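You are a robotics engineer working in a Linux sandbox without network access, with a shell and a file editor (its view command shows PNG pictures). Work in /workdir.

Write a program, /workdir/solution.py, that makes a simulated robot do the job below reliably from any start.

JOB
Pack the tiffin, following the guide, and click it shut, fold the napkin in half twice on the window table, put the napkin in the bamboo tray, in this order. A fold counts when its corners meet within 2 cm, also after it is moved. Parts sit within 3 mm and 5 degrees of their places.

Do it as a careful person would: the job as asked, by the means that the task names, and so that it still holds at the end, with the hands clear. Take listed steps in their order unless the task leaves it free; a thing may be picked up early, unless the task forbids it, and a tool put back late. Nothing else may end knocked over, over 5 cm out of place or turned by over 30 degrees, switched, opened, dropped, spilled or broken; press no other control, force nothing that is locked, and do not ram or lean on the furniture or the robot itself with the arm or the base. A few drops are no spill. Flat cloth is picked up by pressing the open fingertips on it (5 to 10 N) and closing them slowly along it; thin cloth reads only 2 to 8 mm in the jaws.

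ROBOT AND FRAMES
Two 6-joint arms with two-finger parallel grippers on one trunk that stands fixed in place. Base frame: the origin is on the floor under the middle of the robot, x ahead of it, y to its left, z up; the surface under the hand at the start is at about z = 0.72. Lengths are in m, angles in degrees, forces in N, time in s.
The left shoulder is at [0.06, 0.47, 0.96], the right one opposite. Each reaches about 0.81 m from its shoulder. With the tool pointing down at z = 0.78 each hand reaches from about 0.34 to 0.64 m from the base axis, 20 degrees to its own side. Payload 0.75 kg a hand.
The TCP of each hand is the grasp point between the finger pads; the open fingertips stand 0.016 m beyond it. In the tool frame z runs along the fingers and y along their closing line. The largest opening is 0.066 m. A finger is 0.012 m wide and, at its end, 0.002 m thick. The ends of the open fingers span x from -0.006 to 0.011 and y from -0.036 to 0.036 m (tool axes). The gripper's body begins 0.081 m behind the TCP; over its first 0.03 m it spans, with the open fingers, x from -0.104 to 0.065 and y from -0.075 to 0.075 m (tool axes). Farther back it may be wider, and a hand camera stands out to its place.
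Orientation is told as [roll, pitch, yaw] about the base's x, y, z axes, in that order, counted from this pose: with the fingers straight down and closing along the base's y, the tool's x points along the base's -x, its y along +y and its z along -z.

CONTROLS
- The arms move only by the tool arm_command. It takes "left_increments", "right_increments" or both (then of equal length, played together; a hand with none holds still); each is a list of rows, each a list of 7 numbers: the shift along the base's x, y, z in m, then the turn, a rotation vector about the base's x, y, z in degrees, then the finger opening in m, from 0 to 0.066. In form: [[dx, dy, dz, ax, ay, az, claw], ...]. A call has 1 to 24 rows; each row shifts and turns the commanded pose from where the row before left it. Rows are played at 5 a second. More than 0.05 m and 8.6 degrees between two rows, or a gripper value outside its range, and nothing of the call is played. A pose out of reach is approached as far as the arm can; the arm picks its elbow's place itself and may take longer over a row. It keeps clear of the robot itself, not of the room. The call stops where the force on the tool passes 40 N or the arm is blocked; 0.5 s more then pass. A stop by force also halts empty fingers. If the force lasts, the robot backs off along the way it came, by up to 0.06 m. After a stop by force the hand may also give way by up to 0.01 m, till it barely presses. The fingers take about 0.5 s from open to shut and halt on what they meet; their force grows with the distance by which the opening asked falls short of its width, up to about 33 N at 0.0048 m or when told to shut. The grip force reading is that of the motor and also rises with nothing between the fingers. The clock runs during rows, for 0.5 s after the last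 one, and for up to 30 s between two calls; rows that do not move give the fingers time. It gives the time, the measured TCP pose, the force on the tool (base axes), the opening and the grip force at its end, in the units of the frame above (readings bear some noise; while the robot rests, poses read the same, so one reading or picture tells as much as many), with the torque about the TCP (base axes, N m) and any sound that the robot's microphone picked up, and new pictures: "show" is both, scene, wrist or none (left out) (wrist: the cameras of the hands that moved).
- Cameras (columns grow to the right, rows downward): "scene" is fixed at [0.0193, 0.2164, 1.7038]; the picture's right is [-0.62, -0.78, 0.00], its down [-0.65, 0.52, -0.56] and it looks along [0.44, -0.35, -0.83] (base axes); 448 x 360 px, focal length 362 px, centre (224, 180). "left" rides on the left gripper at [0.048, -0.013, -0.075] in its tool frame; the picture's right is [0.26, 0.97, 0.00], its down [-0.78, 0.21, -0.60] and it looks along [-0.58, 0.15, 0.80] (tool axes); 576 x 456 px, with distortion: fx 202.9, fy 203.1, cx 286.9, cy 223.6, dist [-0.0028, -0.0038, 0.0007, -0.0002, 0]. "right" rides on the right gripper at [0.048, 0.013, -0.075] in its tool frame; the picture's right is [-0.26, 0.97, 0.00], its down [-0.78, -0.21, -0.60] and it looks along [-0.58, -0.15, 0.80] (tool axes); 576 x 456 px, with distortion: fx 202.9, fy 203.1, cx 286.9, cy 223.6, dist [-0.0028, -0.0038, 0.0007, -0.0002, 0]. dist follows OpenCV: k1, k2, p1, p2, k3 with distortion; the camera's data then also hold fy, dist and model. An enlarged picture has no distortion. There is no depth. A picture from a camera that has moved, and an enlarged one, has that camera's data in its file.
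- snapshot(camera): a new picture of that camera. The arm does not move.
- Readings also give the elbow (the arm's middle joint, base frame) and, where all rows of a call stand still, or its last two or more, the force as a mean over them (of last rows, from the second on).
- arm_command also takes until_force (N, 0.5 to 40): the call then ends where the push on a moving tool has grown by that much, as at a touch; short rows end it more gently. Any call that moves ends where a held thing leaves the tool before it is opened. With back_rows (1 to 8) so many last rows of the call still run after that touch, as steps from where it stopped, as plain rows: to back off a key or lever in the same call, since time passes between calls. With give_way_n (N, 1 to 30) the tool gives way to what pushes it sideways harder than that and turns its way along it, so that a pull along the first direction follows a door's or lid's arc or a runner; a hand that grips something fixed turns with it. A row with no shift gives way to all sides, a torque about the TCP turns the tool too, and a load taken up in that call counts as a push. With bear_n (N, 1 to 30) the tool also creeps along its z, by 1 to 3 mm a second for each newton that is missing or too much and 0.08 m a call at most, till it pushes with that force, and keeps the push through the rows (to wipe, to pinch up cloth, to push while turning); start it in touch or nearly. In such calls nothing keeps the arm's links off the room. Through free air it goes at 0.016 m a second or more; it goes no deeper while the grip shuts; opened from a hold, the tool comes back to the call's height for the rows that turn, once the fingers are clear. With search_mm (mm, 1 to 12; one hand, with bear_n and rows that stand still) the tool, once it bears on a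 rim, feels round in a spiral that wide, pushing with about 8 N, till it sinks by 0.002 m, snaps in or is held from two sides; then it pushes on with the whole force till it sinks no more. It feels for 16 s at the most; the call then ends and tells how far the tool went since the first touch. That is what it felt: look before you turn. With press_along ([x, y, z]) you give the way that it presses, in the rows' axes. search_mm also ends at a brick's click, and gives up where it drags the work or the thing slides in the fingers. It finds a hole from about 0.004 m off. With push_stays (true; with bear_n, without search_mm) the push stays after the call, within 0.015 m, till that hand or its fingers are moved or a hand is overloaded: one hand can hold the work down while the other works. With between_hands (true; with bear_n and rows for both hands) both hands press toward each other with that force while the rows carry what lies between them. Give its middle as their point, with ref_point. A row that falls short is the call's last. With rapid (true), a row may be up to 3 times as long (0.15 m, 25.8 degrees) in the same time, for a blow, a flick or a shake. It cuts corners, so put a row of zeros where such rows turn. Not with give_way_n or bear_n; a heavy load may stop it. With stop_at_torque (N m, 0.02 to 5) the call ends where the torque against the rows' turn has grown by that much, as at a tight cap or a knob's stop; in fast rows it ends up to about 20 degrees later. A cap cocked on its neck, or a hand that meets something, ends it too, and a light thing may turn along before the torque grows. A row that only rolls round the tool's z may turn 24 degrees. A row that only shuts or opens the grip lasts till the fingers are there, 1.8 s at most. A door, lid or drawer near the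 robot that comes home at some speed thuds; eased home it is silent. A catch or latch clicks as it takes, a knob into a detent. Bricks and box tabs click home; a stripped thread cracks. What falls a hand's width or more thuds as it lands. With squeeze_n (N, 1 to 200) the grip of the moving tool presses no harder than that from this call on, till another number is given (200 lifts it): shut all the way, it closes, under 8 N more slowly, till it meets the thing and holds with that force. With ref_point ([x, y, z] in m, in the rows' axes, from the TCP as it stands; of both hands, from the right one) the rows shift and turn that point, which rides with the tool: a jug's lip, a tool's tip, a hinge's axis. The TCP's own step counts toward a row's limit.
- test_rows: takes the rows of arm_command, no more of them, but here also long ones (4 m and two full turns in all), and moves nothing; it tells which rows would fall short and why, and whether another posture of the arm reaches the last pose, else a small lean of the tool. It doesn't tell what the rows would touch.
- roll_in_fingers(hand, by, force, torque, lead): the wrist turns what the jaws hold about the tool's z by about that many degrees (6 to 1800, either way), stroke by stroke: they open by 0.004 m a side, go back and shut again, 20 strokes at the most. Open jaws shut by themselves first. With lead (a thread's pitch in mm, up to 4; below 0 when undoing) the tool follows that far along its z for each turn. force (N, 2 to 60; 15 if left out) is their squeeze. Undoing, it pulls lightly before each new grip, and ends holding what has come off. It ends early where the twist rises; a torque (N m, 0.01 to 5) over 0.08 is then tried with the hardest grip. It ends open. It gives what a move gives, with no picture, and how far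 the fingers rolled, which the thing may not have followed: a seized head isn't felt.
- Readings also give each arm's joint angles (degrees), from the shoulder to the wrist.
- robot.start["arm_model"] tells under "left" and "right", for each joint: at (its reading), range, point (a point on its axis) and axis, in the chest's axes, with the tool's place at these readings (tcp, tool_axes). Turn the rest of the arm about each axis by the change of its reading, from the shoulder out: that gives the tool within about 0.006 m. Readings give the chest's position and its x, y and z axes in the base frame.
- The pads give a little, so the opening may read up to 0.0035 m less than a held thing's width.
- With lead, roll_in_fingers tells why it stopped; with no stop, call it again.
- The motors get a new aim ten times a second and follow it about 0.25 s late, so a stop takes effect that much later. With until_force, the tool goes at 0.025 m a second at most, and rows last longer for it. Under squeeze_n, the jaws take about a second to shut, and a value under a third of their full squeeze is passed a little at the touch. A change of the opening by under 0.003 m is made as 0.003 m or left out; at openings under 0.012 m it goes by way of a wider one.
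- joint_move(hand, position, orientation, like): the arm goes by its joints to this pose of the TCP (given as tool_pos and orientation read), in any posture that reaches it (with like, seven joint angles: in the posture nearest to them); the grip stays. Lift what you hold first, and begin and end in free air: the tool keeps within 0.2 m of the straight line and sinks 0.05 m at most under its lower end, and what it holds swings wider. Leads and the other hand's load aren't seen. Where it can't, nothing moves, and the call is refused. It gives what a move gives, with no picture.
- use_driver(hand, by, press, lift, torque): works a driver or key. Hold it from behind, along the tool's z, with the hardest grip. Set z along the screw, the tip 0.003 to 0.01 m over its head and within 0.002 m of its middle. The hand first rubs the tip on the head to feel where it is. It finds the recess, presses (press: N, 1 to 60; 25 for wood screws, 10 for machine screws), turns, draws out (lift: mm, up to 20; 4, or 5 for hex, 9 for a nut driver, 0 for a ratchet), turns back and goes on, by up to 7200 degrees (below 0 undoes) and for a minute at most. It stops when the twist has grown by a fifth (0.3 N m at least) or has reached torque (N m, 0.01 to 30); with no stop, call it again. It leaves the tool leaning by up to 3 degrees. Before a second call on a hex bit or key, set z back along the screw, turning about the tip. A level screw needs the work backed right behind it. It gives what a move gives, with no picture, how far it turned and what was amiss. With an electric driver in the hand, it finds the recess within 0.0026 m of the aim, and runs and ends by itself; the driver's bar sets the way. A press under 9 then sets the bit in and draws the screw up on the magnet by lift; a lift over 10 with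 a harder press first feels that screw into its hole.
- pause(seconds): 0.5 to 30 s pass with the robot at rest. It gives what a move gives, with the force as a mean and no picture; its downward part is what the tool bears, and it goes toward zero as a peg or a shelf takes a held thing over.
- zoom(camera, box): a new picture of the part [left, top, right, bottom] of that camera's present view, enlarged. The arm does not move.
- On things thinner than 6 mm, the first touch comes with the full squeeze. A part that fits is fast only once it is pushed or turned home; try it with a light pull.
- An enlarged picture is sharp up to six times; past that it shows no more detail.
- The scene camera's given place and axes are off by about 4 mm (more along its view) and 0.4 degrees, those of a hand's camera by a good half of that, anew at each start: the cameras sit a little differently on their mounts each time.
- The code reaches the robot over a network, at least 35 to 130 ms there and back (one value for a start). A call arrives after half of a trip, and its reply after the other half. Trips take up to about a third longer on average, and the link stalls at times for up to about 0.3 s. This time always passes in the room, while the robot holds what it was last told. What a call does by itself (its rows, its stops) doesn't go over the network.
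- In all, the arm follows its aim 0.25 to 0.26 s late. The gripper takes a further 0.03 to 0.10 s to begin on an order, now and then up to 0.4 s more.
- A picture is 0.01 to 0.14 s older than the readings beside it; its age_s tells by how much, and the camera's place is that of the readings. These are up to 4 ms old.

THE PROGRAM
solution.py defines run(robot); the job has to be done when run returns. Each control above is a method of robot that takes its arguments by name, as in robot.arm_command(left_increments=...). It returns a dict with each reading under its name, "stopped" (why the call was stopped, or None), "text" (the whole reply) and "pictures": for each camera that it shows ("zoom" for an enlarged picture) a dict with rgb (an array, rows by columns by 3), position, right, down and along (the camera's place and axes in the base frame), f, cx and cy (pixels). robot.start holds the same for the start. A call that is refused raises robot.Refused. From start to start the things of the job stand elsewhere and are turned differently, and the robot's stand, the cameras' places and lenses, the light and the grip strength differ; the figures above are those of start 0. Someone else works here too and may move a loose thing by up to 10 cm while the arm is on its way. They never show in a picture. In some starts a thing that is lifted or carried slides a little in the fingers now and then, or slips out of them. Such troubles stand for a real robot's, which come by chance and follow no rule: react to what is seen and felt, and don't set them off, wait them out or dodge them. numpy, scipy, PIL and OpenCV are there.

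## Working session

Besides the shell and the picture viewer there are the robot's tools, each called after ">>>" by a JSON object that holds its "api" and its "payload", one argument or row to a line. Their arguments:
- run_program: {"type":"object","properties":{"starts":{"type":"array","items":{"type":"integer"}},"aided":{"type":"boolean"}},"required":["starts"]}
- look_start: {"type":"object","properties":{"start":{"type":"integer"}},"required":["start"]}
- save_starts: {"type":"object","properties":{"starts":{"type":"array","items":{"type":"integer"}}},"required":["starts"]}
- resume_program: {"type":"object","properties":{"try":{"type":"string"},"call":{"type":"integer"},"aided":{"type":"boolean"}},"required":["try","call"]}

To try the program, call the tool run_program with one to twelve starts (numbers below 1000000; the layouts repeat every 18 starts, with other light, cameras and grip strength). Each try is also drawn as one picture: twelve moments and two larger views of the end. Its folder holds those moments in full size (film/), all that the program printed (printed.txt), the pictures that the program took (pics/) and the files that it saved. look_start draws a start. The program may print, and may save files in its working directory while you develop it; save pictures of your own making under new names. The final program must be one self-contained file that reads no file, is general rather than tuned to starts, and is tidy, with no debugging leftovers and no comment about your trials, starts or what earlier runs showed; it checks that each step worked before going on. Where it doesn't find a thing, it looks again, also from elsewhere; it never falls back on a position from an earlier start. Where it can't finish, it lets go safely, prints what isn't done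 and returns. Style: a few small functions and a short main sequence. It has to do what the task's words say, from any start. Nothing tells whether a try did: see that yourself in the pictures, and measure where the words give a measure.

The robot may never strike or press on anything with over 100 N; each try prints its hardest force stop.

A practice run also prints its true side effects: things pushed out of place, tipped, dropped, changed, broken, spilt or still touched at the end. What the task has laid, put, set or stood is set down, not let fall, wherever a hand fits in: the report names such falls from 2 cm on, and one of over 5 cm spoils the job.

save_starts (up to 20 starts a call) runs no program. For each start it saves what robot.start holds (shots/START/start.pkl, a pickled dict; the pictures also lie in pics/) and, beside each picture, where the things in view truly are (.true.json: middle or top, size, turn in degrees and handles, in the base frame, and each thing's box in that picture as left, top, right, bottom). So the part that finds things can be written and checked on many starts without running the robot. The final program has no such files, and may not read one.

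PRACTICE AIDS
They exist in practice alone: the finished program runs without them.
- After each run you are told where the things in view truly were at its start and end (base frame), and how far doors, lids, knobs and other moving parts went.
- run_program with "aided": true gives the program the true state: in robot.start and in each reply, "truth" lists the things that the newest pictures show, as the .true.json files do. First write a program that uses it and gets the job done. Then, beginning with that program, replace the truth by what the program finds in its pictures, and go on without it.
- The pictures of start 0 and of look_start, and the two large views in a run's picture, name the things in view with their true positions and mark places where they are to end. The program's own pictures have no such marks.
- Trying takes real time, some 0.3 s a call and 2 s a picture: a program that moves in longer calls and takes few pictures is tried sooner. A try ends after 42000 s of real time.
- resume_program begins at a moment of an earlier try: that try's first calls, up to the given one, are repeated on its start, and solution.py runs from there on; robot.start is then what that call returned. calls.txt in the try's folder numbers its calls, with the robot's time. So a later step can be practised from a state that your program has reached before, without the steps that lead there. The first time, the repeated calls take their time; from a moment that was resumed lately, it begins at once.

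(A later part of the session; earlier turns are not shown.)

View /workdir/v/a.png

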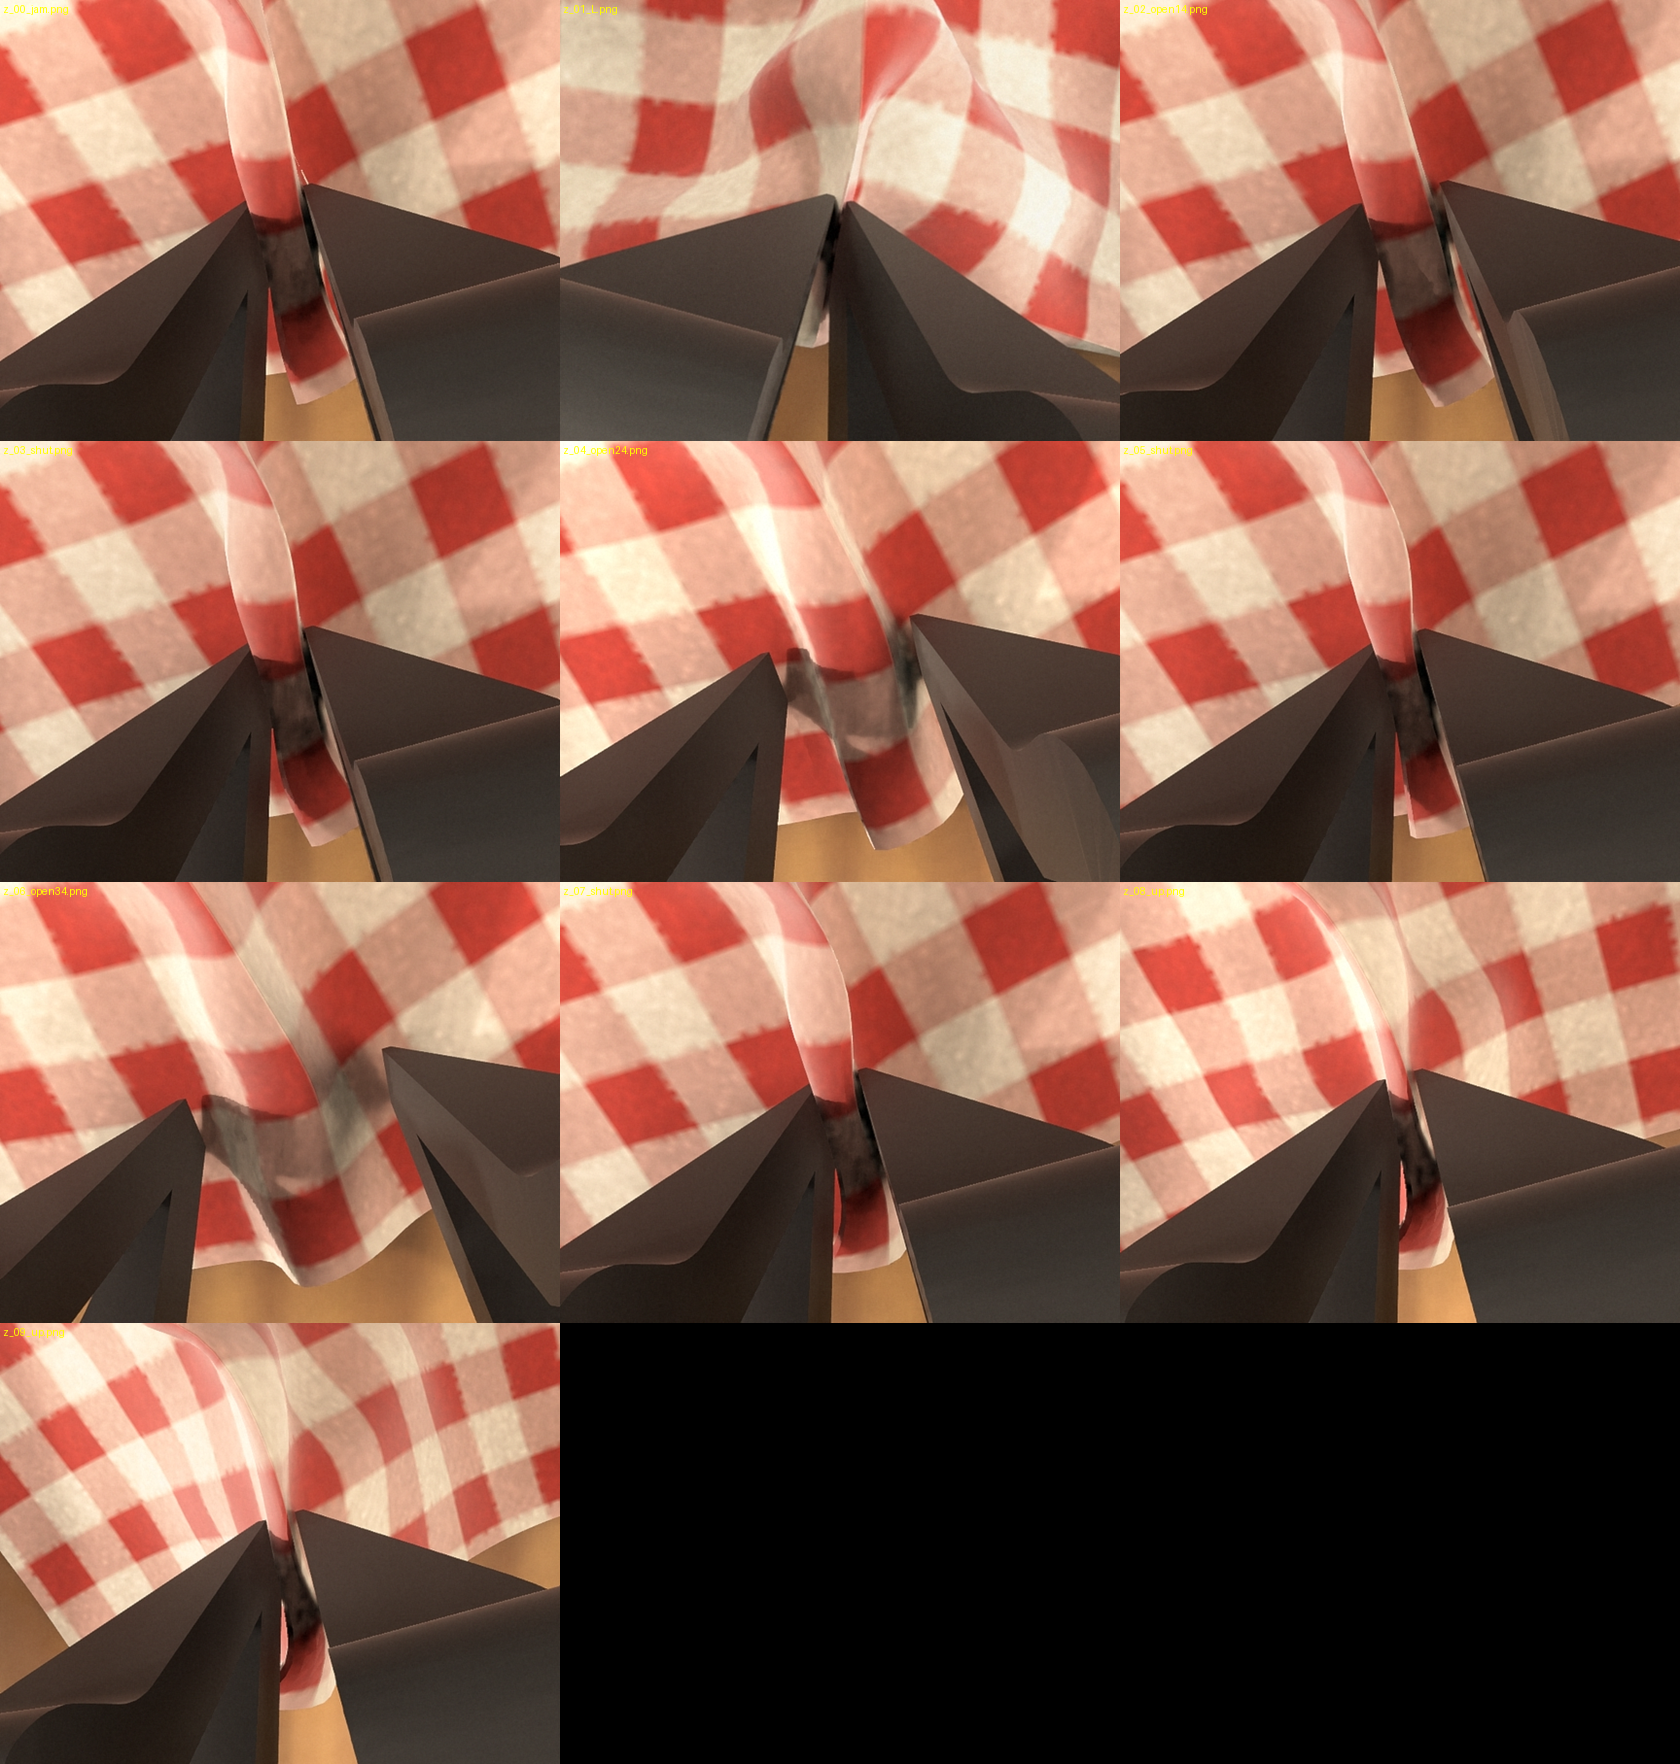

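```bash
cd /workdir
python3 - <<'E'
s=open('src/20_arm.py').read()
s=s.replace('''        self.width = reply[f"{self.side}_width"]
''','''        self.width, self.squeeze = reply[f"{self.side}_width"], reply[f"{self.side}_grip_force"]
''')
open('src/20_arm.py','w').write(s)
s=open('src/70_napkin.py').read()
a=s.index('def pinch(')
s=s[:a]+'''def pinch(poses):
    """Press the open fingertips on the cloth at these poses and shut them slowly, again if they halt early."""
    press = dict(bear_n=9, press_along=[0, 0, -1])
    creep = {arm: 0.004 * unit(at(pos - arm.shoulder, 0)) for arm, (pos, _) in poses.items()}
    for height in (0.035, 0.014):
        settle({arm: (pos - creep[arm] + height * UP, rot) for arm, (pos, rot) in poses.items()}, height / 8)
    DEBUG("above")
    play({arm: [[*-creep[arm] / 9, 0, 0, 0, arm.opening]] * 9 for arm in poses}, **press)
    DEBUG("pressed")
    widths = {arm: np.r_[np.linspace(arm.opening, 0.016, 6)[1:], 0, 0, 0] for arm in poses}
    for _ in range(4):
        play({arm: [[0] * 6 + [w] for w in steps] for arm, steps in widths.items()}, **press)
        DEBUG("closed")
        widths = {arm: (0.026, 0.026, 0, 0, 0) for arm in poses if arm.width > 0.004 and (arm.squeeze < 25 or arm.width > 0.007)}
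        if not widths:
            break
    for arm in poses:
        arm.opening = 0.0
    DEBUG("shut")


def carry(holds, angle, places, step=0.02):
    """Take what the hands hold through places, each a point for its middle and a turn; give the last poses.

    holds gives each hand's fingertips and orientation for the middle at the origin and no turn. A hand
    that has to lean for its reach does so about the held edge, which lies across the bearing `angle`.
    """
    ways = {arm: [] for arm in holds}
    for point, spin in places:
        for arm, (tip, rot) in holds.items():
            tip, toward = point + turn(spin * UP) @ tip, angle + spin
            toward += np.pi * (heading(toward) @ (tip - arm.shoulder) < 0)
            ways[arm].append(arm.reaching(tip, turn(spin * UP) @ rot, toward))
    sweep(ways, step)
    return {arm: way[-1] for arm, way in ways.items()}


def drape(holds, angle, end, toward, run):
    """Lift pinched cloth till it hangs, brush it along toward a bearing, lay it flat up to `end` and let go."""
    start, ahead = at(np.mean([arm.tip for arm in holds], 0), TABLE_Z), heading(toward)
    spin, begin, high = wrap(toward - angle, np.pi), end - run * ahead, (HANGING + 0.025) * UP

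    def along(*places):
        return [(end + way * ahead + height * UP, spin) for way, height in places]

    settle(carry(holds, angle, [(start + 0.03 * UP, 0)]), 0.003)
    DEBUG("lifted")
    carry(holds, angle, [(start + (begin - start) * k + high, spin * k) for k in (0, 0.25, 0.5, 0.75, 1, 1, 1)])
    DEBUG("hang")
    slope = along((0.02 - run, HANGING - 0.005), (-0.1, HANGING - 0.022), (-0.03, 0.026), (0, 0.012))
    settle(carry(holds, angle, slope, 0.012), 0.004)
    DEBUG("down")
    for arm in holds:
        arm.opening = 0.02
    play({arm: [[0] * 6 + [w] for w in (0.012, 0.02)] for arm in holds})
    carry(holds, angle, along((0.022, 0.012), (0.022, 0.09)), 0.01)
    DEBUG("left")


def edge_middle(cloth, guess, inward):
    """The middle of a whole side of the napkin, between its two corners."""
    along = np.cross(UP, inward)
    corners = [cloth.corner(guess + sign * along * NAPKIN / 2, inward, -sign * along) for sign in (1, -1)]
    DEBUG("corners", corners)
    if any(corner is None for corner in corners):
        raise Trouble("a corner of the napkin is not in sight")
    return cloth.edge(np.mean(corners, 0), inward)


def fold(box, rots, insets, end, toward, run):
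    """Pinch both ends of the middle line, let the halves hang together, and draw them out flat."""
    (middle, sides, angle), signs = box, {arm: np.sign(arm.shoulder[1]) for arm in rots}
    inward = {arm: -sign * heading(angle + np.pi / 2) for arm, sign in signs.items()}
    spots = {arm: middle - inward[arm] * sides[1] / 2 for arm in rots}
    for arm in rots:
        arm.opening = PINCH
    for height in (0.2, 0.11):
        settle({arm: arm.reaching(spots[arm] + height * UP, rot) for arm, rot in rots.items()}, height / 8)
    spots = {arm: edge_middle(Cloth([look(arm)], spots[arm], 0.2), spots[arm], inward[arm]) + inset * inward[arm]
             for arm, inset in zip(rots, insets)}
    poses = {arm: arm.reaching(spots[arm], rot, bearing(inward[arm])) for arm, rot in rots.items()}
    DEBUG("spots", spots)
    pinch(poses)
    left, right = rots
    half = unit(at(left.tip - right.tip, 0)) * (gap(spots[left], spots[right]) - SLACK) / 2
    drape({arm: (signs[arm] * half, poses[arm][1]) for arm in rots}, bearing(half) - np.pi / 2, end, toward, run)


def first_fold(left, right, box, table_edge):
    rot = hand_pose(box[2] + np.pi / 2)
    fold(box, {left: rot, right: rot}, (0.016, 0.016), at((max(0.39, table_edge + 0.14), 0.085), TABLE_Z), np.radians(97), 0.17)


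def second_fold(left, right, box):
    rots = {arm: hand_pose(box[2] + quarter, 0.28, box[2] - quarter) for arm, quarter in ((left, np.pi / 2), (right, -np.pi / 2))}
    fold(box, rots, (0.018, 0.03), at((0.33, -0.01), TABLE_Z), np.pi, 0.21)
'''
s=s.replace('NAPKIN = 0.26\n','NAPKIN = 0.26\nPINCH, SLACK = 0.04, 0.002\nHANGING = (NAPKIN - PINCH) / 2\n')
open('src/70_napkin.py','w').write(s)
E
cat > t_naph.py <<'E'
DRY=bool(os.environ.get('DRY'))
def close_up(d,A,p,tag,half=.035):
    v=View(d.robot.start['pictures'][A.side],None); v=d.look(A); u=v.project(p); h=half*v.f/np.linalg.norm(v.pos-p)
    r=d.robot.zoom(camera=A.side,box=np.clip([u[0]-1.25*h,u[1]-h,u[0]+1.25*h,u[1]+h],0,[576,456,576,456]).tolist()); cv2.imwrite('z_%02d_%s.png'%(d.n,tag),r['pictures']['zoom']['rgb'][...,::-1]); d.n+=1
def napkin_hooks(d):
    L,R=d.L,d.R; d.n=0; m=lambda v:(np.array(v)*1e3).round().astype(int).tolist(); d.spots={}
    def dbg(tag,*a):
        if DRY: return
        if tag=='survey':
            print('survey',m(a[0][0][:2]),m(a[0][1]),round(float(np.degrees(a[0][2]))),'true',m(mine(d,d.true('napkin')[0]['centre'])[:2])); return
        if tag=='corners':
            c=np.array([mine(d,k) for k in corners(d)]); o=[None if p is None else m((p-c[np.linalg.norm(c-p,axis=1).argmin()])[:2]) for p in a[0] if p is None or np.linalg.norm(c-p,axis=1).min()<.04]
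            if o: print('   corners',o)
            return
        if tag=='spots': d.spots=a[0]; return
        off=lambda:[m(A.tip-p) for A,p in d.spots.items()]
        if tag=='above': return
        if tag in('pressed','slid'): print('  ',tag,off() if tag=='pressed' else m(L.tip)); return
        if tag=='closed': print('   closed',[(A.width,A.squeeze) for A in d.spots]); return
        r=d.scene(P(.4,-.08,.76),.24); cv2.imwrite('z_%02d_%s.png'%(d.n,tag.split()[0]),r['pictures']['zoom']['rgb'][...,::-1]); d.n+=1
        if not d.true('napkin'): return
        c=corners(d); pairs=[(i,j) for i in range(4) for j in range(i) if np.linalg.norm(c[i]-c[j])<.07]
        if tag in('shut','lifted'): print('  ',tag,off() if tag=='shut' else [A.width for A in d.spots],'len',[round(1e3*np.linalg.norm(c[i]-c[j])) for i,j in((0,1),(2,3),(1,2),(0,3))])
        else: print(tag,'t=%.0f'%R.reply['t'],{'%d%d'%(i,j):round(1e3*np.linalg.norm(c[i]-c[j])) for i,j in pairs},*((m(c),d.true('napkin')[0]['top_z']) if tag in('left','end') else ()))
        if tag=='lifted':
            for A in d.spots: close_up(d,A,A.tip,'grip_'+A.side)
    globals().update(DEBUG=dbg,nap=lambda *a:None)
    if DRY:
        d.boxes=[(P(.4,.07,.72),P(.26,.26,0),.1),(P(.40,.035,.72),P(.26,.13,0),.12),(P(.375,-.015,.72),P(.13,.13,0),0.)]
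        class Fake:
            def __init__(s,*a): pass
            def box(s): return d.boxes.pop(0)
        globals().update(Cloth=Fake,edge_middle=lambda c,g,i:g)
def park(A): A.move(*A.reaching(P(.33,np.sign(A.shoulder[1])*.3,.95),hand_pose(np.sign(A.shoulder[1])*.5)))
def napkin_steps(d,steps):
    L,R=d.L,d.R; edge=d.board[0]-.22; napkin_hooks(d); mid=P(edge+.2,.1,TABLE_Z)
    if 1 in steps:
        box=survey(L,mid)
        for _ in range(3):
            if gap(box[0]+.115*heading(box[2]-np.pi/2),R.shoulder)<.595 and box[0][0]>.33: break
            mid=P(max(.39,edge+.16),.06,TABLE_Z); slide_napkin(L,box[0],1.3*(mid-box[0])); box=survey(L,mid)
        first_fold(L,R,box,edge); park(R); print('CALL fold1 done',R.reply['t'])
    if 2 in steps:
        box=survey(L,P(.41,.03,TABLE_Z)); second_fold(L,R,box); park(L); park(R); DEBUG('end'); print('CALL fold2 done',L.reply['t'])
E
cat > t11.py <<'E'
def run(robot):
    d=Dev(robot); L,R=d.L,d.R; hook(d)
    try:
        L.move(P(.3,.2,.95)); d.calib(); R.move(P(.3,-.45,.95),hand_pose(0)); calibL(d)
        napkin_steps(d,[1,2])
    finally: d.log=d.log[-1:]; d.save()
E
cat t_common.py t_naph.py t11.py > t.py; ./build.sh t.py; for s in 3 14; do DRY=1 python3 dry.py $s 2>&1 | tail -4; done
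```

```text
calibL 64 0.55
CALL fold1 done 78.99999999999999
CALL fold2 done 115.99999999999997
dry ok 119.39999999999998 50
calibL 72 0.47
CALL fold1 done 79.19999999999997
CALL fold2 done 116.19999999999996
dry ok 119.59999999999997 50
```

>>> {"api": "run_program", "payload": {
  "starts": [5,3,10,14],
  "aided": true
}}

```text
start 5: the program crashed; ended at 108 s after 66 calls; force stops 0; side effects: none; picture: runs/038_start5/film.png
truly, at the start (base frame, m): yellow rice tin middle [0.549, -0.444, 0.752], turned -105.0 degrees; roti roll middle [0.294, -0.465, 0.739], turned 0.0 degrees; roti roll middle [0.353, -0.445, 0.739], turned -95.0 degrees; roti roll middle [0.414, -0.465, 0.739], turned 0.0 degrees; laddoo sweet middle [0.514, -0.217, 0.747], turned 164.0 degrees; laddoo sweet middle [0.501, -0.33, 0.747], turned -90.0 degrees; laddoo sweet middle [0.569, -0.255, 0.747], turned -90.0 degrees; laddoo sweet middle [0.599, -0.312, 0.747], turned -76.0 degrees; red tiffin tin middle [0.335, -0.602, 0.752], turned -90.0 degrees; green tiffin tin middle [0.42, -0.728, 0.755], turned -90.0 degrees; tiffin lid middle [0.52, -0.615, 0.744], turned -90.0 degrees; napkin middle [0.371, 0.098, 0.72], its own corners [[0.254, 0.249, 0.721], [0.221, -0.009, 0.721], [0.481, -0.046, 0.721], [0.514, 0.212, 0.722]], 100% lying open; window table top [0.605, -0.45, 0.72], turned -90.0 degrees; tray top [0.367, -0.292, 0.733], turned -90.0 degrees; bamboo tray middle [0.367, -0.292, 0.739], turned -90.0 degrees; blue board middle [0.435, -0.49, 0.724], turned -90.0 degrees
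truly, at the end (base frame, m): yellow rice tin middle [0.549, -0.444, 0.752], turned -105.0 degrees; roti roll middle [0.294, -0.465, 0.739], turned 0.0 degrees; roti roll middle [0.353, -0.445, 0.739], turned -95.0 degrees; roti roll middle [0.414, -0.465, 0.739], turned 0.0 degrees; laddoo sweet middle [0.514, -0.217, 0.747], turned 164.0 degrees; laddoo sweet middle [0.501, -0.33, 0.747], turned -90.0 degrees; laddoo sweet middle [0.569, -0.255, 0.747], turned -90.0 degrees; laddoo sweet middle [0.599, -0.312, 0.747], turned -76.0 degrees; red tiffin tin middle [0.335, -0.602, 0.752], turned -90.0 degrees; green tiffin tin middle [0.42, -0.728, 0.755], turned -90.0 degrees; tiffin lid middle [0.52, -0.615, 0.744], turned -90.0 degrees; napkin middle [0.317, 0.004, 0.728], its own corners [[0.238, 0.078, 0.721], [0.244, -0.032, 0.721], [0.223, -0.035, 0.721], [0.456, -0.02, 0.727]], 41% lying open; window table top [0.605, -0.45, 0.72], turned -90.0 degrees; tray top [0.367, -0.292, 0.733], turned -90.0 degrees; bamboo tray middle [0.367, -0.292, 0.739], turned -90.0 degrees; blue board middle [0.435, -0.49, 0.724], turned -90.0 degrees
calib 248 0.25
calibL 173 0.41
survey [374, 101] [270, 265] -8 true [379, 97]
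   corners [[-12, 5], [-7, 3]]
   corners [[3, 0], [-2, 1]]
   pressed [[-1, -1, 2], [-1, -3, 0]]
   closed [(0.0, 11.0), (0.007, 3.9)]
   closed [(0.0, 11.0), (0.0019, 25.2)]
   shut [[-2, -1, 2], [-2, 0, 0]] len [261, 260, 230, 261]
   lifted [0.0, 0.0018] len [261, 260, 215, 263]
hang t=84 {'21': 24}
down t=90 {'21': 21}
left t=94 {'21': 21} [[238, 78, 721], [244, -32, 721], [223, -35, 721], [456, -20, 727]] 0.756
CALL fold1 done 97.3
survey [349, 3] [227, 159] -9 true [324, 4]
   corners [None, [2, 16]]
Traceback (most recent call last):
  File "solution.py", line 885, in run
    napkin_steps(d,[1,2])
    ~~~~~~~~~~~~^^^^^^^^^
  File "solution.py", line 880, in napkin_steps
    box=survey(L,P(.41,.03,TABLE_Z)); second_fold(L,R,box); park(L); park(R); DEBUG('end'); print('CALL fold2 done',L.reply['t'])
                                      ~~~~~~~~~~~^^^^^^^^^
  File "solution.py", line 769, in second_fold
    fold(box, rots, (0.018, 0.03), at((0.33, -0.01), TABLE_Z), np.pi, 0.21)
    ~~~~^^^^^^^^^^^^^^^^^^^^^^^^^^^^^^^^^^^^^^^^^^^^^^^^^^^^^^^^^^^^^^^^^^^
  File "solution.py", line 752, in fold
    spots = {arm: edge_middle(Cloth([look(arm)], spots[arm], 0.2), spots[arm], inward[arm]) + inset * inward[arm]
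                  ~~~~~~~~~~~^^^^^^^^^^^^^^^^^^^^^^^^^^^^^^^^^^^^^^^^^^^^^^^^^^^^^^^^^^^^^^
  File "solution.py", line 739, in edge_middle
    raise Trouble("a corner of the napkin is not in sight")
<run_path>.Trouble: a corner of the napkin is not in sight

start 3: the program crashed; ended at 111 s after 75 calls; force stops 0; side effects: none; picture: runs/038_start3/film.png
truly, at the start (base frame, m): yellow rice tin middle [0.53, -0.465, 0.752], turned -90.0 degrees; roti roll middle [0.294, -0.465, 0.739], turned 0.0 degrees; roti roll middle [0.354, -0.465, 0.739], turned 0.0 degrees; roti roll middle [0.426, -0.442, 0.739], turned 148.0 degrees; laddoo sweet middle [0.501, -0.255, 0.747], turned -90.0 degrees; laddoo sweet middle [0.501, -0.33, 0.747], turned -90.0 degrees; laddoo sweet middle [0.593, -0.206, 0.747], turned 36.0 degrees; laddoo sweet middle [0.569, -0.33, 0.747], turned -90.0 degrees; red tiffin tin middle [0.335, -0.602, 0.752], turned -90.0 degrees; green tiffin tin middle [0.42, -0.728, 0.755], turned -90.0 degrees; tiffin lid middle [0.52, -0.615, 0.744], turned -90.0 degrees; napkin middle [0.433, 0.092, 0.72], its own corners [[0.309, 0.237, 0.721], [0.288, -0.022, 0.721], [0.55, -0.046, 0.721], [0.571, 0.213, 0.722]], 100% lying open; window table top [0.605, -0.45, 0.72], turned -90.0 degrees; tray top [0.367, -0.265, 0.733], turned -88.0 degrees; bamboo tray middle [0.367, -0.265, 0.739], turned -88.0 degrees; blue board middle [0.435, -0.49, 0.724], turned -90.0 degrees
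truly, at the end (base frame, m): yellow rice tin middle [0.53, -0.465, 0.752], turned -90.0 degrees; roti roll middle [0.294, -0.465, 0.739], turned 0.0 degrees; roti roll middle [0.354, -0.465, 0.739], turned 0.0 degrees; roti roll middle [0.426, -0.442, 0.739], turned 148.0 degrees; laddoo sweet middle [0.501, -0.255, 0.747], turned -90.0 degrees; laddoo sweet middle [0.501, -0.33, 0.747], turned -90.0 degrees; laddoo sweet middle [0.593, -0.206, 0.747], turned 36.0 degrees; laddoo sweet middle [0.569, -0.33, 0.747], turned -90.0 degrees; red tiffin tin middle [0.335, -0.602, 0.752], turned -90.0 degrees; green tiffin tin middle [0.42, -0.728, 0.755], turned -90.0 degrees; tiffin lid middle [0.52, -0.615, 0.744], turned -90.0 degrees; napkin middle [0.325, 0.006, 0.728], its own corners [[0.307, 0.105, 0.721], [0.26, -0.015, 0.731], [0.202, -0.018, 0.72], [0.444, -0.083, 0.722]], 50% lying open; window table top [0.605, -0.45, 0.72], turned -90.0 degrees; tray top [0.367, -0.265, 0.733], turned -88.0 degrees; bamboo tray middle [0.367, -0.265, 0.739], turned -88.0 degrees; blue board middle [0.435, -0.49, 0.724], turned -90.0 degrees
calib 284 0.24
calibL 121 0.28
survey [437, 96] [271, 265] -5 true [439, 90]
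   corners [[-6, 4], [0, 5]]
   corners [[2, 2], [-2, 1]]
   pressed [[1, -1, 0], [-1, -1, 3]]
   closed [(0.0, 15.6), (0.0063, 4.3)]
   closed [(0.0, 15.6), (0.0019, 23.5)]
   shut [[1, -2, 0], [-1, 0, 2]] len [260, 260, 229, 261]
   lifted [0.0, 0.0019] len [260, 260, 213, 263]
hang t=83 {'21': 27}
down t=92 {'21': 59}
left t=97 {'21': 59} [[307, 105, 721], [260, -15, 731], [202, -18, 720], [444, -83, 722]] 0.762
CALL fold1 done 100.5
survey [348, -2] [250, 167] -26 true [331, 5]
   corners [None]
Traceback (most recent call last):
  File "solution.py", line 885, in run
    napkin_steps(d,[1,2])
    ~~~~~~~~~~~~^^^^^^^^^
  File "solution.py", line 880, in napkin_steps
    box=survey(L,P(.41,.03,TABLE_Z)); second_fold(L,R,box); park(L); park(R); DEBUG('end'); print('CALL fold2 done',L.reply['t'])
                                      ~~~~~~~~~~~^^^^^^^^^
  File "solution.py", line 769, in second_fold
    fold(box, rots, (0.018, 0.03), at((0.33, -0.01), TABLE_Z), np.pi, 0.21)
    ~~~~^^^^^^^^^^^^^^^^^^^^^^^^^^^^^^^^^^^^^^^^^^^^^^^^^^^^^^^^^^^^^^^^^^^
  File "solution.py", line 752, in fold
    spots = {arm: edge_middle(Cloth([look(arm)], spots[arm], 0.2), spots[arm], inward[arm]) + inset * inward[arm]
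                  ~~~~~~~~~~~^^^^^^^^^^^^^^^^^^^^^^^^^^^^^^^^^^^^^^^^^^^^^^^^^^^^^^^^^^^^^^
  File "solution.py", line 739, in edge_middle
    raise Trouble("a corner of the napkin is not in sight")
<run_path>.Trouble: a corner of the napkin is not in sight

start 10: the program ran to its end; ended at 180 s after 112 calls; force stops 0; side effects: none; picture: runs/038_start10/film.png
truly, at the start (base frame, m): yellow rice tin middle [0.535, -0.452, 0.752], turned -88.0 degrees; roti roll middle [0.299, -0.459, 0.739], turned 2.0 degrees; roti roll middle [0.359, -0.457, 0.739], turned 2.0 degrees; roti roll middle [0.406, -0.439, 0.739], turned 9.0 degrees; laddoo sweet middle [0.5, -0.243, 0.747], turned -88.0 degrees; laddoo sweet middle [0.512, -0.302, 0.747], turned 120.0 degrees; laddoo sweet middle [0.584, -0.214, 0.747], turned -130.0 degrees; laddoo sweet middle [0.574, -0.297, 0.747], turned 79.0 degrees; red tiffin tin middle [0.343, -0.595, 0.752], turned -88.0 degrees; green tiffin tin middle [0.432, -0.718, 0.755], turned -88.0 degrees; tiffin lid middle [0.529, -0.603, 0.744], turned -88.0 degrees; napkin middle [0.437, 0.136, 0.72], its own corners [[0.295, 0.264, 0.721], [0.307, 0.004, 0.721], [0.57, 0.013, 0.721], [0.558, 0.272, 0.722]], 100% lying open; window table top [0.605, -0.45, 0.72], turned -90.0 degrees; tray top [0.367, -0.284, 0.733], turned -88.0 degrees; blue board middle [0.44, -0.48, 0.724], turned -88.0 degrees; bamboo tray middle [0.367, -0.284, 0.739], turned -88.0 degrees
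truly, at the end (base frame, m): yellow rice tin middle [0.535, -0.452, 0.752], turned -88.0 degrees; roti roll middle [0.299, -0.459, 0.739], turned 2.0 degrees; roti roll middle [0.359, -0.457, 0.739], turned 2.0 degrees; roti roll middle [0.406, -0.439, 0.739], turned 9.0 degrees; laddoo sweet middle [0.5, -0.243, 0.747], turned -88.0 degrees; laddoo sweet middle [0.512, -0.302, 0.747], turned 120.0 degrees; laddoo sweet middle [0.584, -0.214, 0.747], turned -130.0 degrees; laddoo sweet middle [0.574, -0.297, 0.747], turned 79.0 degrees; red tiffin tin middle [0.343, -0.595, 0.752], turned -88.0 degrees; green tiffin tin middle [0.432, -0.718, 0.755], turned -88.0 degrees; tiffin lid middle [0.529, -0.603, 0.744], turned -88.0 degrees; napkin middle [0.383, -0.019, 0.721], its own corners [[0.432, 0.12, 0.722], [0.44, -0.141, 0.721], [0.447, -0.152, 0.721], [0.455, 0.108, 0.721]], 56% lying open; window table top [0.605, -0.45, 0.72], turned -90.0 degrees; tray top [0.367, -0.284, 0.733], turned -88.0 degrees; bamboo tray middle [0.367, -0.284, 0.739], turned -88.0 degrees; blue board middle [0.44, -0.48, 0.724], turned -88.0 degrees
calib 282 0.23
calibL 193 0.32
survey [432, 137] [275, 268] 1 true [438, 136]
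   slid [348, -36, 727]
survey [389, 67] [275, 267] 5 true [393, 64]
   corners [[-7, 6], [-5, 5]]
   corners [[-5, 2], [-6, 3]]
   pressed [[1, -1, 6], [1, 3, 3]]
   closed [(0.0, 13.6), (0.0, 21.7)]
   shut [[-2, -2, 6], [-1, 6, 3]] len [261, 260, 257, 257]
   lifted [0.0, 0.0] len [261, 261, 261, 261]
hang t=98 {}
down t=105 {}
left t=110 {} [[256, 186, 721], [294, -72, 721], [554, -35, 721], [515, 221, 722]] 0.722
CALL fold1 done 113.3
survey [409, 75] [273, 268] 8 true [410, 73]
   corners [[-9, 6], [-7, 3]]
   corners [[-4, 1], [-6, 2]]
   pressed [[0, 0, 7], [0, 0, 5]]
   closed [(0.0055, 3.4), (0.0066, 4.3)]
   closed [(0.0018, 28.0), (0.0062, 4.9)]
   closed [(0.0018, 28.0), (0.0018, 28.2)]
   shut [[1, 0, 7], [0, 1, 5]] len [261, 260, 229, 228]
   lifted [0.0018, 0.0018] len [261, 260, 210, 214]
hang t=162 {'21': 14, '30': 30}
down t=169 {'21': 14, '30': 27}
left t=174 {'21': 13, '30': 26} [[432, 120, 722], [440, -141, 721], [447, -152, 721], [455, 108, 721]] 0.733
end t=180 {'21': 13, '30': 26} [[432, 120, 722], [440, -141, 721], [447, -152, 721], [455, 108, 721]] 0.733
CALL fold2 done 176.8

start 14: the program crashed; ended at 124 s after 79 calls; force stops 0; side effects: tf napkin is still touched; picture: runs/038_start14/film.png
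truly, at the start (base frame, m): yellow rice tin middle [0.58, -0.415, 0.752], turned -90.0 degrees; roti roll middle [0.344, -0.415, 0.739], turned 0.0 degrees; roti roll middle [0.401, -0.389, 0.739], turned -39.0 degrees; roti roll middle [0.464, -0.415, 0.739], turned 0.0 degrees; laddoo sweet middle [0.551, -0.205, 0.747], turned -90.0 degrees; laddoo sweet middle [0.551, -0.28, 0.747], turned -90.0 degrees; laddoo sweet middle [0.622, -0.187, 0.747], turned -172.0 degrees; laddoo sweet middle [0.607, -0.252, 0.747], turned 122.0 degrees; red tiffin tin middle [0.385, -0.552, 0.752], turned -90.0 degrees; green tiffin tin middle [0.47, -0.678, 0.755], turned -90.0 degrees; tiffin lid middle [0.57, -0.565, 0.744], turned -90.0 degrees; napkin middle [0.516, 0.141, 0.72], its own corners [[0.357, 0.246, 0.721], [0.407, -0.009, 0.721], [0.666, 0.039, 0.721], [0.615, 0.294, 0.722]], 100% lying open; tray top [0.417, -0.242, 0.733], turned -90.0 degrees; blue board middle [0.485, -0.44, 0.724], turned -90.0 degrees; bamboo tray middle [0.417, -0.242, 0.739], turned -90.0 degrees
truly, at the end (base frame, m): yellow rice tin middle [0.58, -0.415, 0.752], turned -90.0 degrees; roti roll middle [0.344, -0.415, 0.739], turned 0.0 degrees; roti roll middle [0.401, -0.389, 0.739], turned -39.0 degrees; roti roll middle [0.464, -0.415, 0.739], turned 0.0 degrees; laddoo sweet middle [0.551, -0.205, 0.747], turned -90.0 degrees; laddoo sweet middle [0.551, -0.28, 0.747], turned -90.0 degrees; laddoo sweet middle [0.622, -0.187, 0.747], turned -172.0 degrees; laddoo sweet middle [0.607, -0.252, 0.747], turned 122.0 degrees; red tiffin tin middle [0.385, -0.552, 0.752], turned -90.0 degrees; green tiffin tin middle [0.47, -0.678, 0.755], turned -90.0 degrees; tiffin lid middle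 [0.57, -0.565, 0.744], turned -90.0 degrees; napkin middle [0.433, 0.071, 0.725], its own corners [[0.294, 0.175, 0.721], [0.354, -0.078, 0.721], [0.563, -0.029, 0.721], [0.498, 0.223, 0.722]], 84% lying open; tray top [0.417, -0.242, 0.733], turned -90.0 degrees; bamboo tray middle [0.417, -0.242, 0.739], turned -90.0 degrees; blue board middle [0.485, -0.44, 0.724], turned -90.0 degrees
calib 276 0.29
calibL 211 0.28
survey [518, 137] [274, 277] 10 true [522, 140]
   slid [360, -17, 721]
survey [448, 78] [282, 272] 11 true [446, 78]
   slid [382, -3, 721]
survey [440, 71] [280, 267] 13 true [440, 69]
   corners [[-9, 3], [-3, 4]]
   corners [[-1, 4], [1, 3]]
   pressed [[1, 0, 0], [0, -2, 7]]
   closed [(0.0072, 3.5), (0.0036, 8.2)]
   closed [(0.0016, 33.4), (0.0036, 8.2)]
   shut [[1, 0, 1], [-1, 0, 7]] len [260, 260, 232, 226]
   lifted [0.0016, 0.0024] len [260, 260, 215, 210]
Traceback (most recent call last):
  File "solution.py", line 885, in run
    napkin_steps(d,[1,2])
    ~~~~~~~~~~~~^^^^^^^^^
  File "solution.py", line 878, in napkin_steps
    first_fold(L,R,box,edge); park(R); print('CALL fold1 done',R.reply['t'])
    ~~~~~~~~~~^^^^^^^^^^^^^^
  File "solution.py", line 764, in first_fold
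    fold(box, {left: rot, right: rot}, (0.016, 0.016), at((max(0.39, table_edge + 0.14), 0.085), TABLE_Z), np.radians(97), 0.17)
    ~~~~^^^^^^^^^^^^^^^^^^^^^^^^^^^^^^^^^^^^^^^^^^^^^^^^^^^^^^^^^^^^^^^^^^^^^^^^^^^^^^^^^^^^^^^^^^^^^^^^^^^^^^^^^^^^^^^^^^^^^^^^
  File "solution.py", line 759, in fold
    drape({arm: (signs[arm] * half, poses[arm][1]) for arm in rots}, bearing(half) - np.pi / 2, end, toward, run)
    ~~~~~^^^^^^^^^^^^^^^^^^^^^^^^^^^^^^^^^^^^^^^^^^^^^^^^^^^^^^^^^^^^^^^^^^^^^^^^^^^^^^^^^^^^^^^^^^^^^^^^^^^^^^^^
  File "solution.py", line 721, in drape
    carry(holds, angle, [(start + (begin - start) * k + high, spin * k) for k in (0, 0.25, 0.5, 0.75, 1, 1, 1)])
    ~~~~~^^^^^^^^^^^^^^^^^^^^^^^^^^^^^^^^^^^^^^^^^^^^^^^^^^^^^^^^^^^^^^^^^^^^^^^^^^^^^^^^^^^^^^^^^^^^^^^^^^^^^^^
  File "solution.py", line 707, in carry
    sweep(ways, step)
    ~~~~~^^^^^^^^^^^^
  File "solution.py", line 255, in sweep
    return follow(poses)
  File "solution.py", line 236, in follow
    raise Trouble(f"the {arm.side} arm cannot reach {np.round(way[-1][0], 3)}")
<run_path>.Trouble: the right arm cannot reach [ 0.544 -0.07   0.871]
```

```bash
cd /workdir; ls runs/038_start3/pics | head -60 | tr '\n' ' '; cat runs/038_start3/pics/$(ls runs/038_start3/pics | grep left.json | tail -1); python3 mont.py 3 576 $(ls runs/038_start3/pics/*left.png | sed -n 6,9p) $(ls runs/038_start3/pics/*right.png | sed -n 7,8p)
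```

```text
000_left.json 000_left.png 000_right.json 000_right.png 000_scene.json 000_scene.png 003_right.json 003_right.png 006_right.json 006_right.png 008_right.json 008_right.png 011_right.json 011_right.png 015_right.json 015_right.png 017_right.json 017_right.png 021_left.json 021_left.png 024_left.json 024_left.png 026_left.json 026_left.png 029_left.json 029_left.png 031_left.json 031_left.png 034_left.json 034_left.png 036_left.json 036_left.png 040_left.json 040_left.png 041_right.json 041_right.png 056_scene.json 056_scene.png 057_zoom.json 057_zoom.png 061_zoom.json 061_zoom.png 062_left.json 062_left.png 063_zoom.json 063_zoom.png 064_right.json 064_right.png 065_zoom.json 065_zoom.png 069_zoom.json 069_zoom.png 077_zoom.json 077_zoom.png 081_zoom.json 081_zoom.png 085_left.json 085_left.png 088_left.json 088_left.png {"position": [0.389, 0.0524, 0.9317], "right": [-0.9787, 0.1836, 0.0913], "down": [0.2041, 0.9168, 0.3432], "along": [-0.0207, 0.3546, -0.9348], "f": 202.9, "cx": 286.9, "cy": 223.6, "fy": 203.1, "dist": [-0.0028, -0.0038, 0.0007, -0.0002, 0], "model": "radial", "age_s": 0.014}
```

View /workdir/v/a.png

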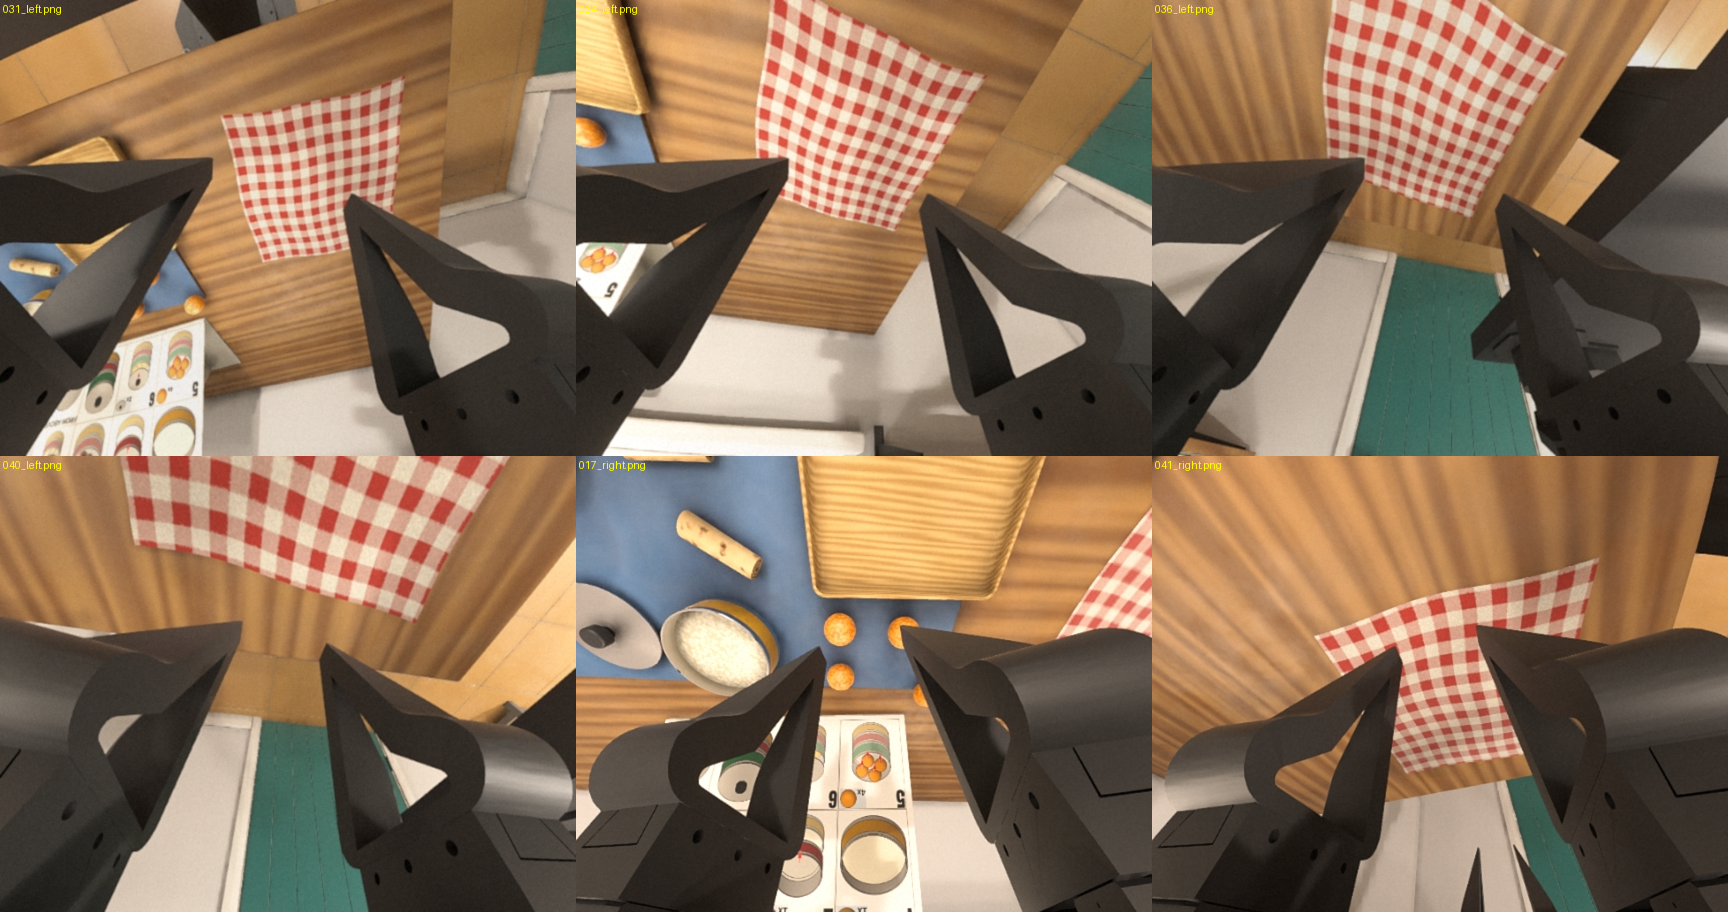

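```bash
cd /workdir; cat > a.py <<'E'
import json,glob,numpy as np,cv2
from PIL import Image
from lib import *
def load(f):
    j=json.load(open(f[:-4]+'.json')); j['rgb']=np.array(Image.open(f).convert('RGB')); return View(j)
out=[]
for run,f,c in (('038_start3','031_left',[[0.309,0.237],[0.288,-0.022],[0.55,-0.046],[0.571,0.213]]),):
    pass
import pickle
for s in (0,3,4,13):
    v=load(f'shots/{s}/pics/000_scene.png')
print(sorted(glob.glob('runs/033_start*/pics/*zoom.png'))[:3])
for run,c in (('033_start5',[[0.254,0.249],[0.221,-0.009],[0.481,-0.046],[0.514,0.212]]),('033_start10',[[0.295,0.264],[0.307,0.004],[0.57,0.013],[0.558,0.272]]),('033_start14',[[0.357,0.246],[0.407,-0.009],[0.666,0.039],[0.615,0.294]])):
    v=load(sorted(glob.glob(f'runs/{run}/pics/*zoom.png'))[0]); c=np.array(c); u=unit(c[2]-c[1]+c[3]-c[0]); w=np.array([-u[1],u[0]]); m=c.mean(0)
    g=np.arange(-.15,.15,.0005); A,B=np.meshgrid(g,-g); p=m+A[...,None]*u+B[...,None]*w
    im=cv2.remap(v.rgb,np.float32(v.project(np.dstack([p,np.full(A.shape,.721)]))),None,cv2.INTER_CUBIC).clip(0,255).astype(np.uint8).copy()
    for k in c: cv2.circle(im,(int(((k-m)@u+.15)/.0005),int((.15-(k-m)@w)/.0005)),3,(0,0,255),-1)
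    cv2.line(im,(300,0),(300,599),(0,0,255),1); cv2.line(im,(0,300),(599,300),(0,0,255),1); out.append(im)
Image.fromarray(np.hstack(out)).save('v/a.png')
E
python3 a.py
```

```text
['runs/033_start10/pics/034_zoom.png', 'runs/033_start10/pics/044_zoom.png', 'runs/033_start10/pics/074_zoom.png']
```

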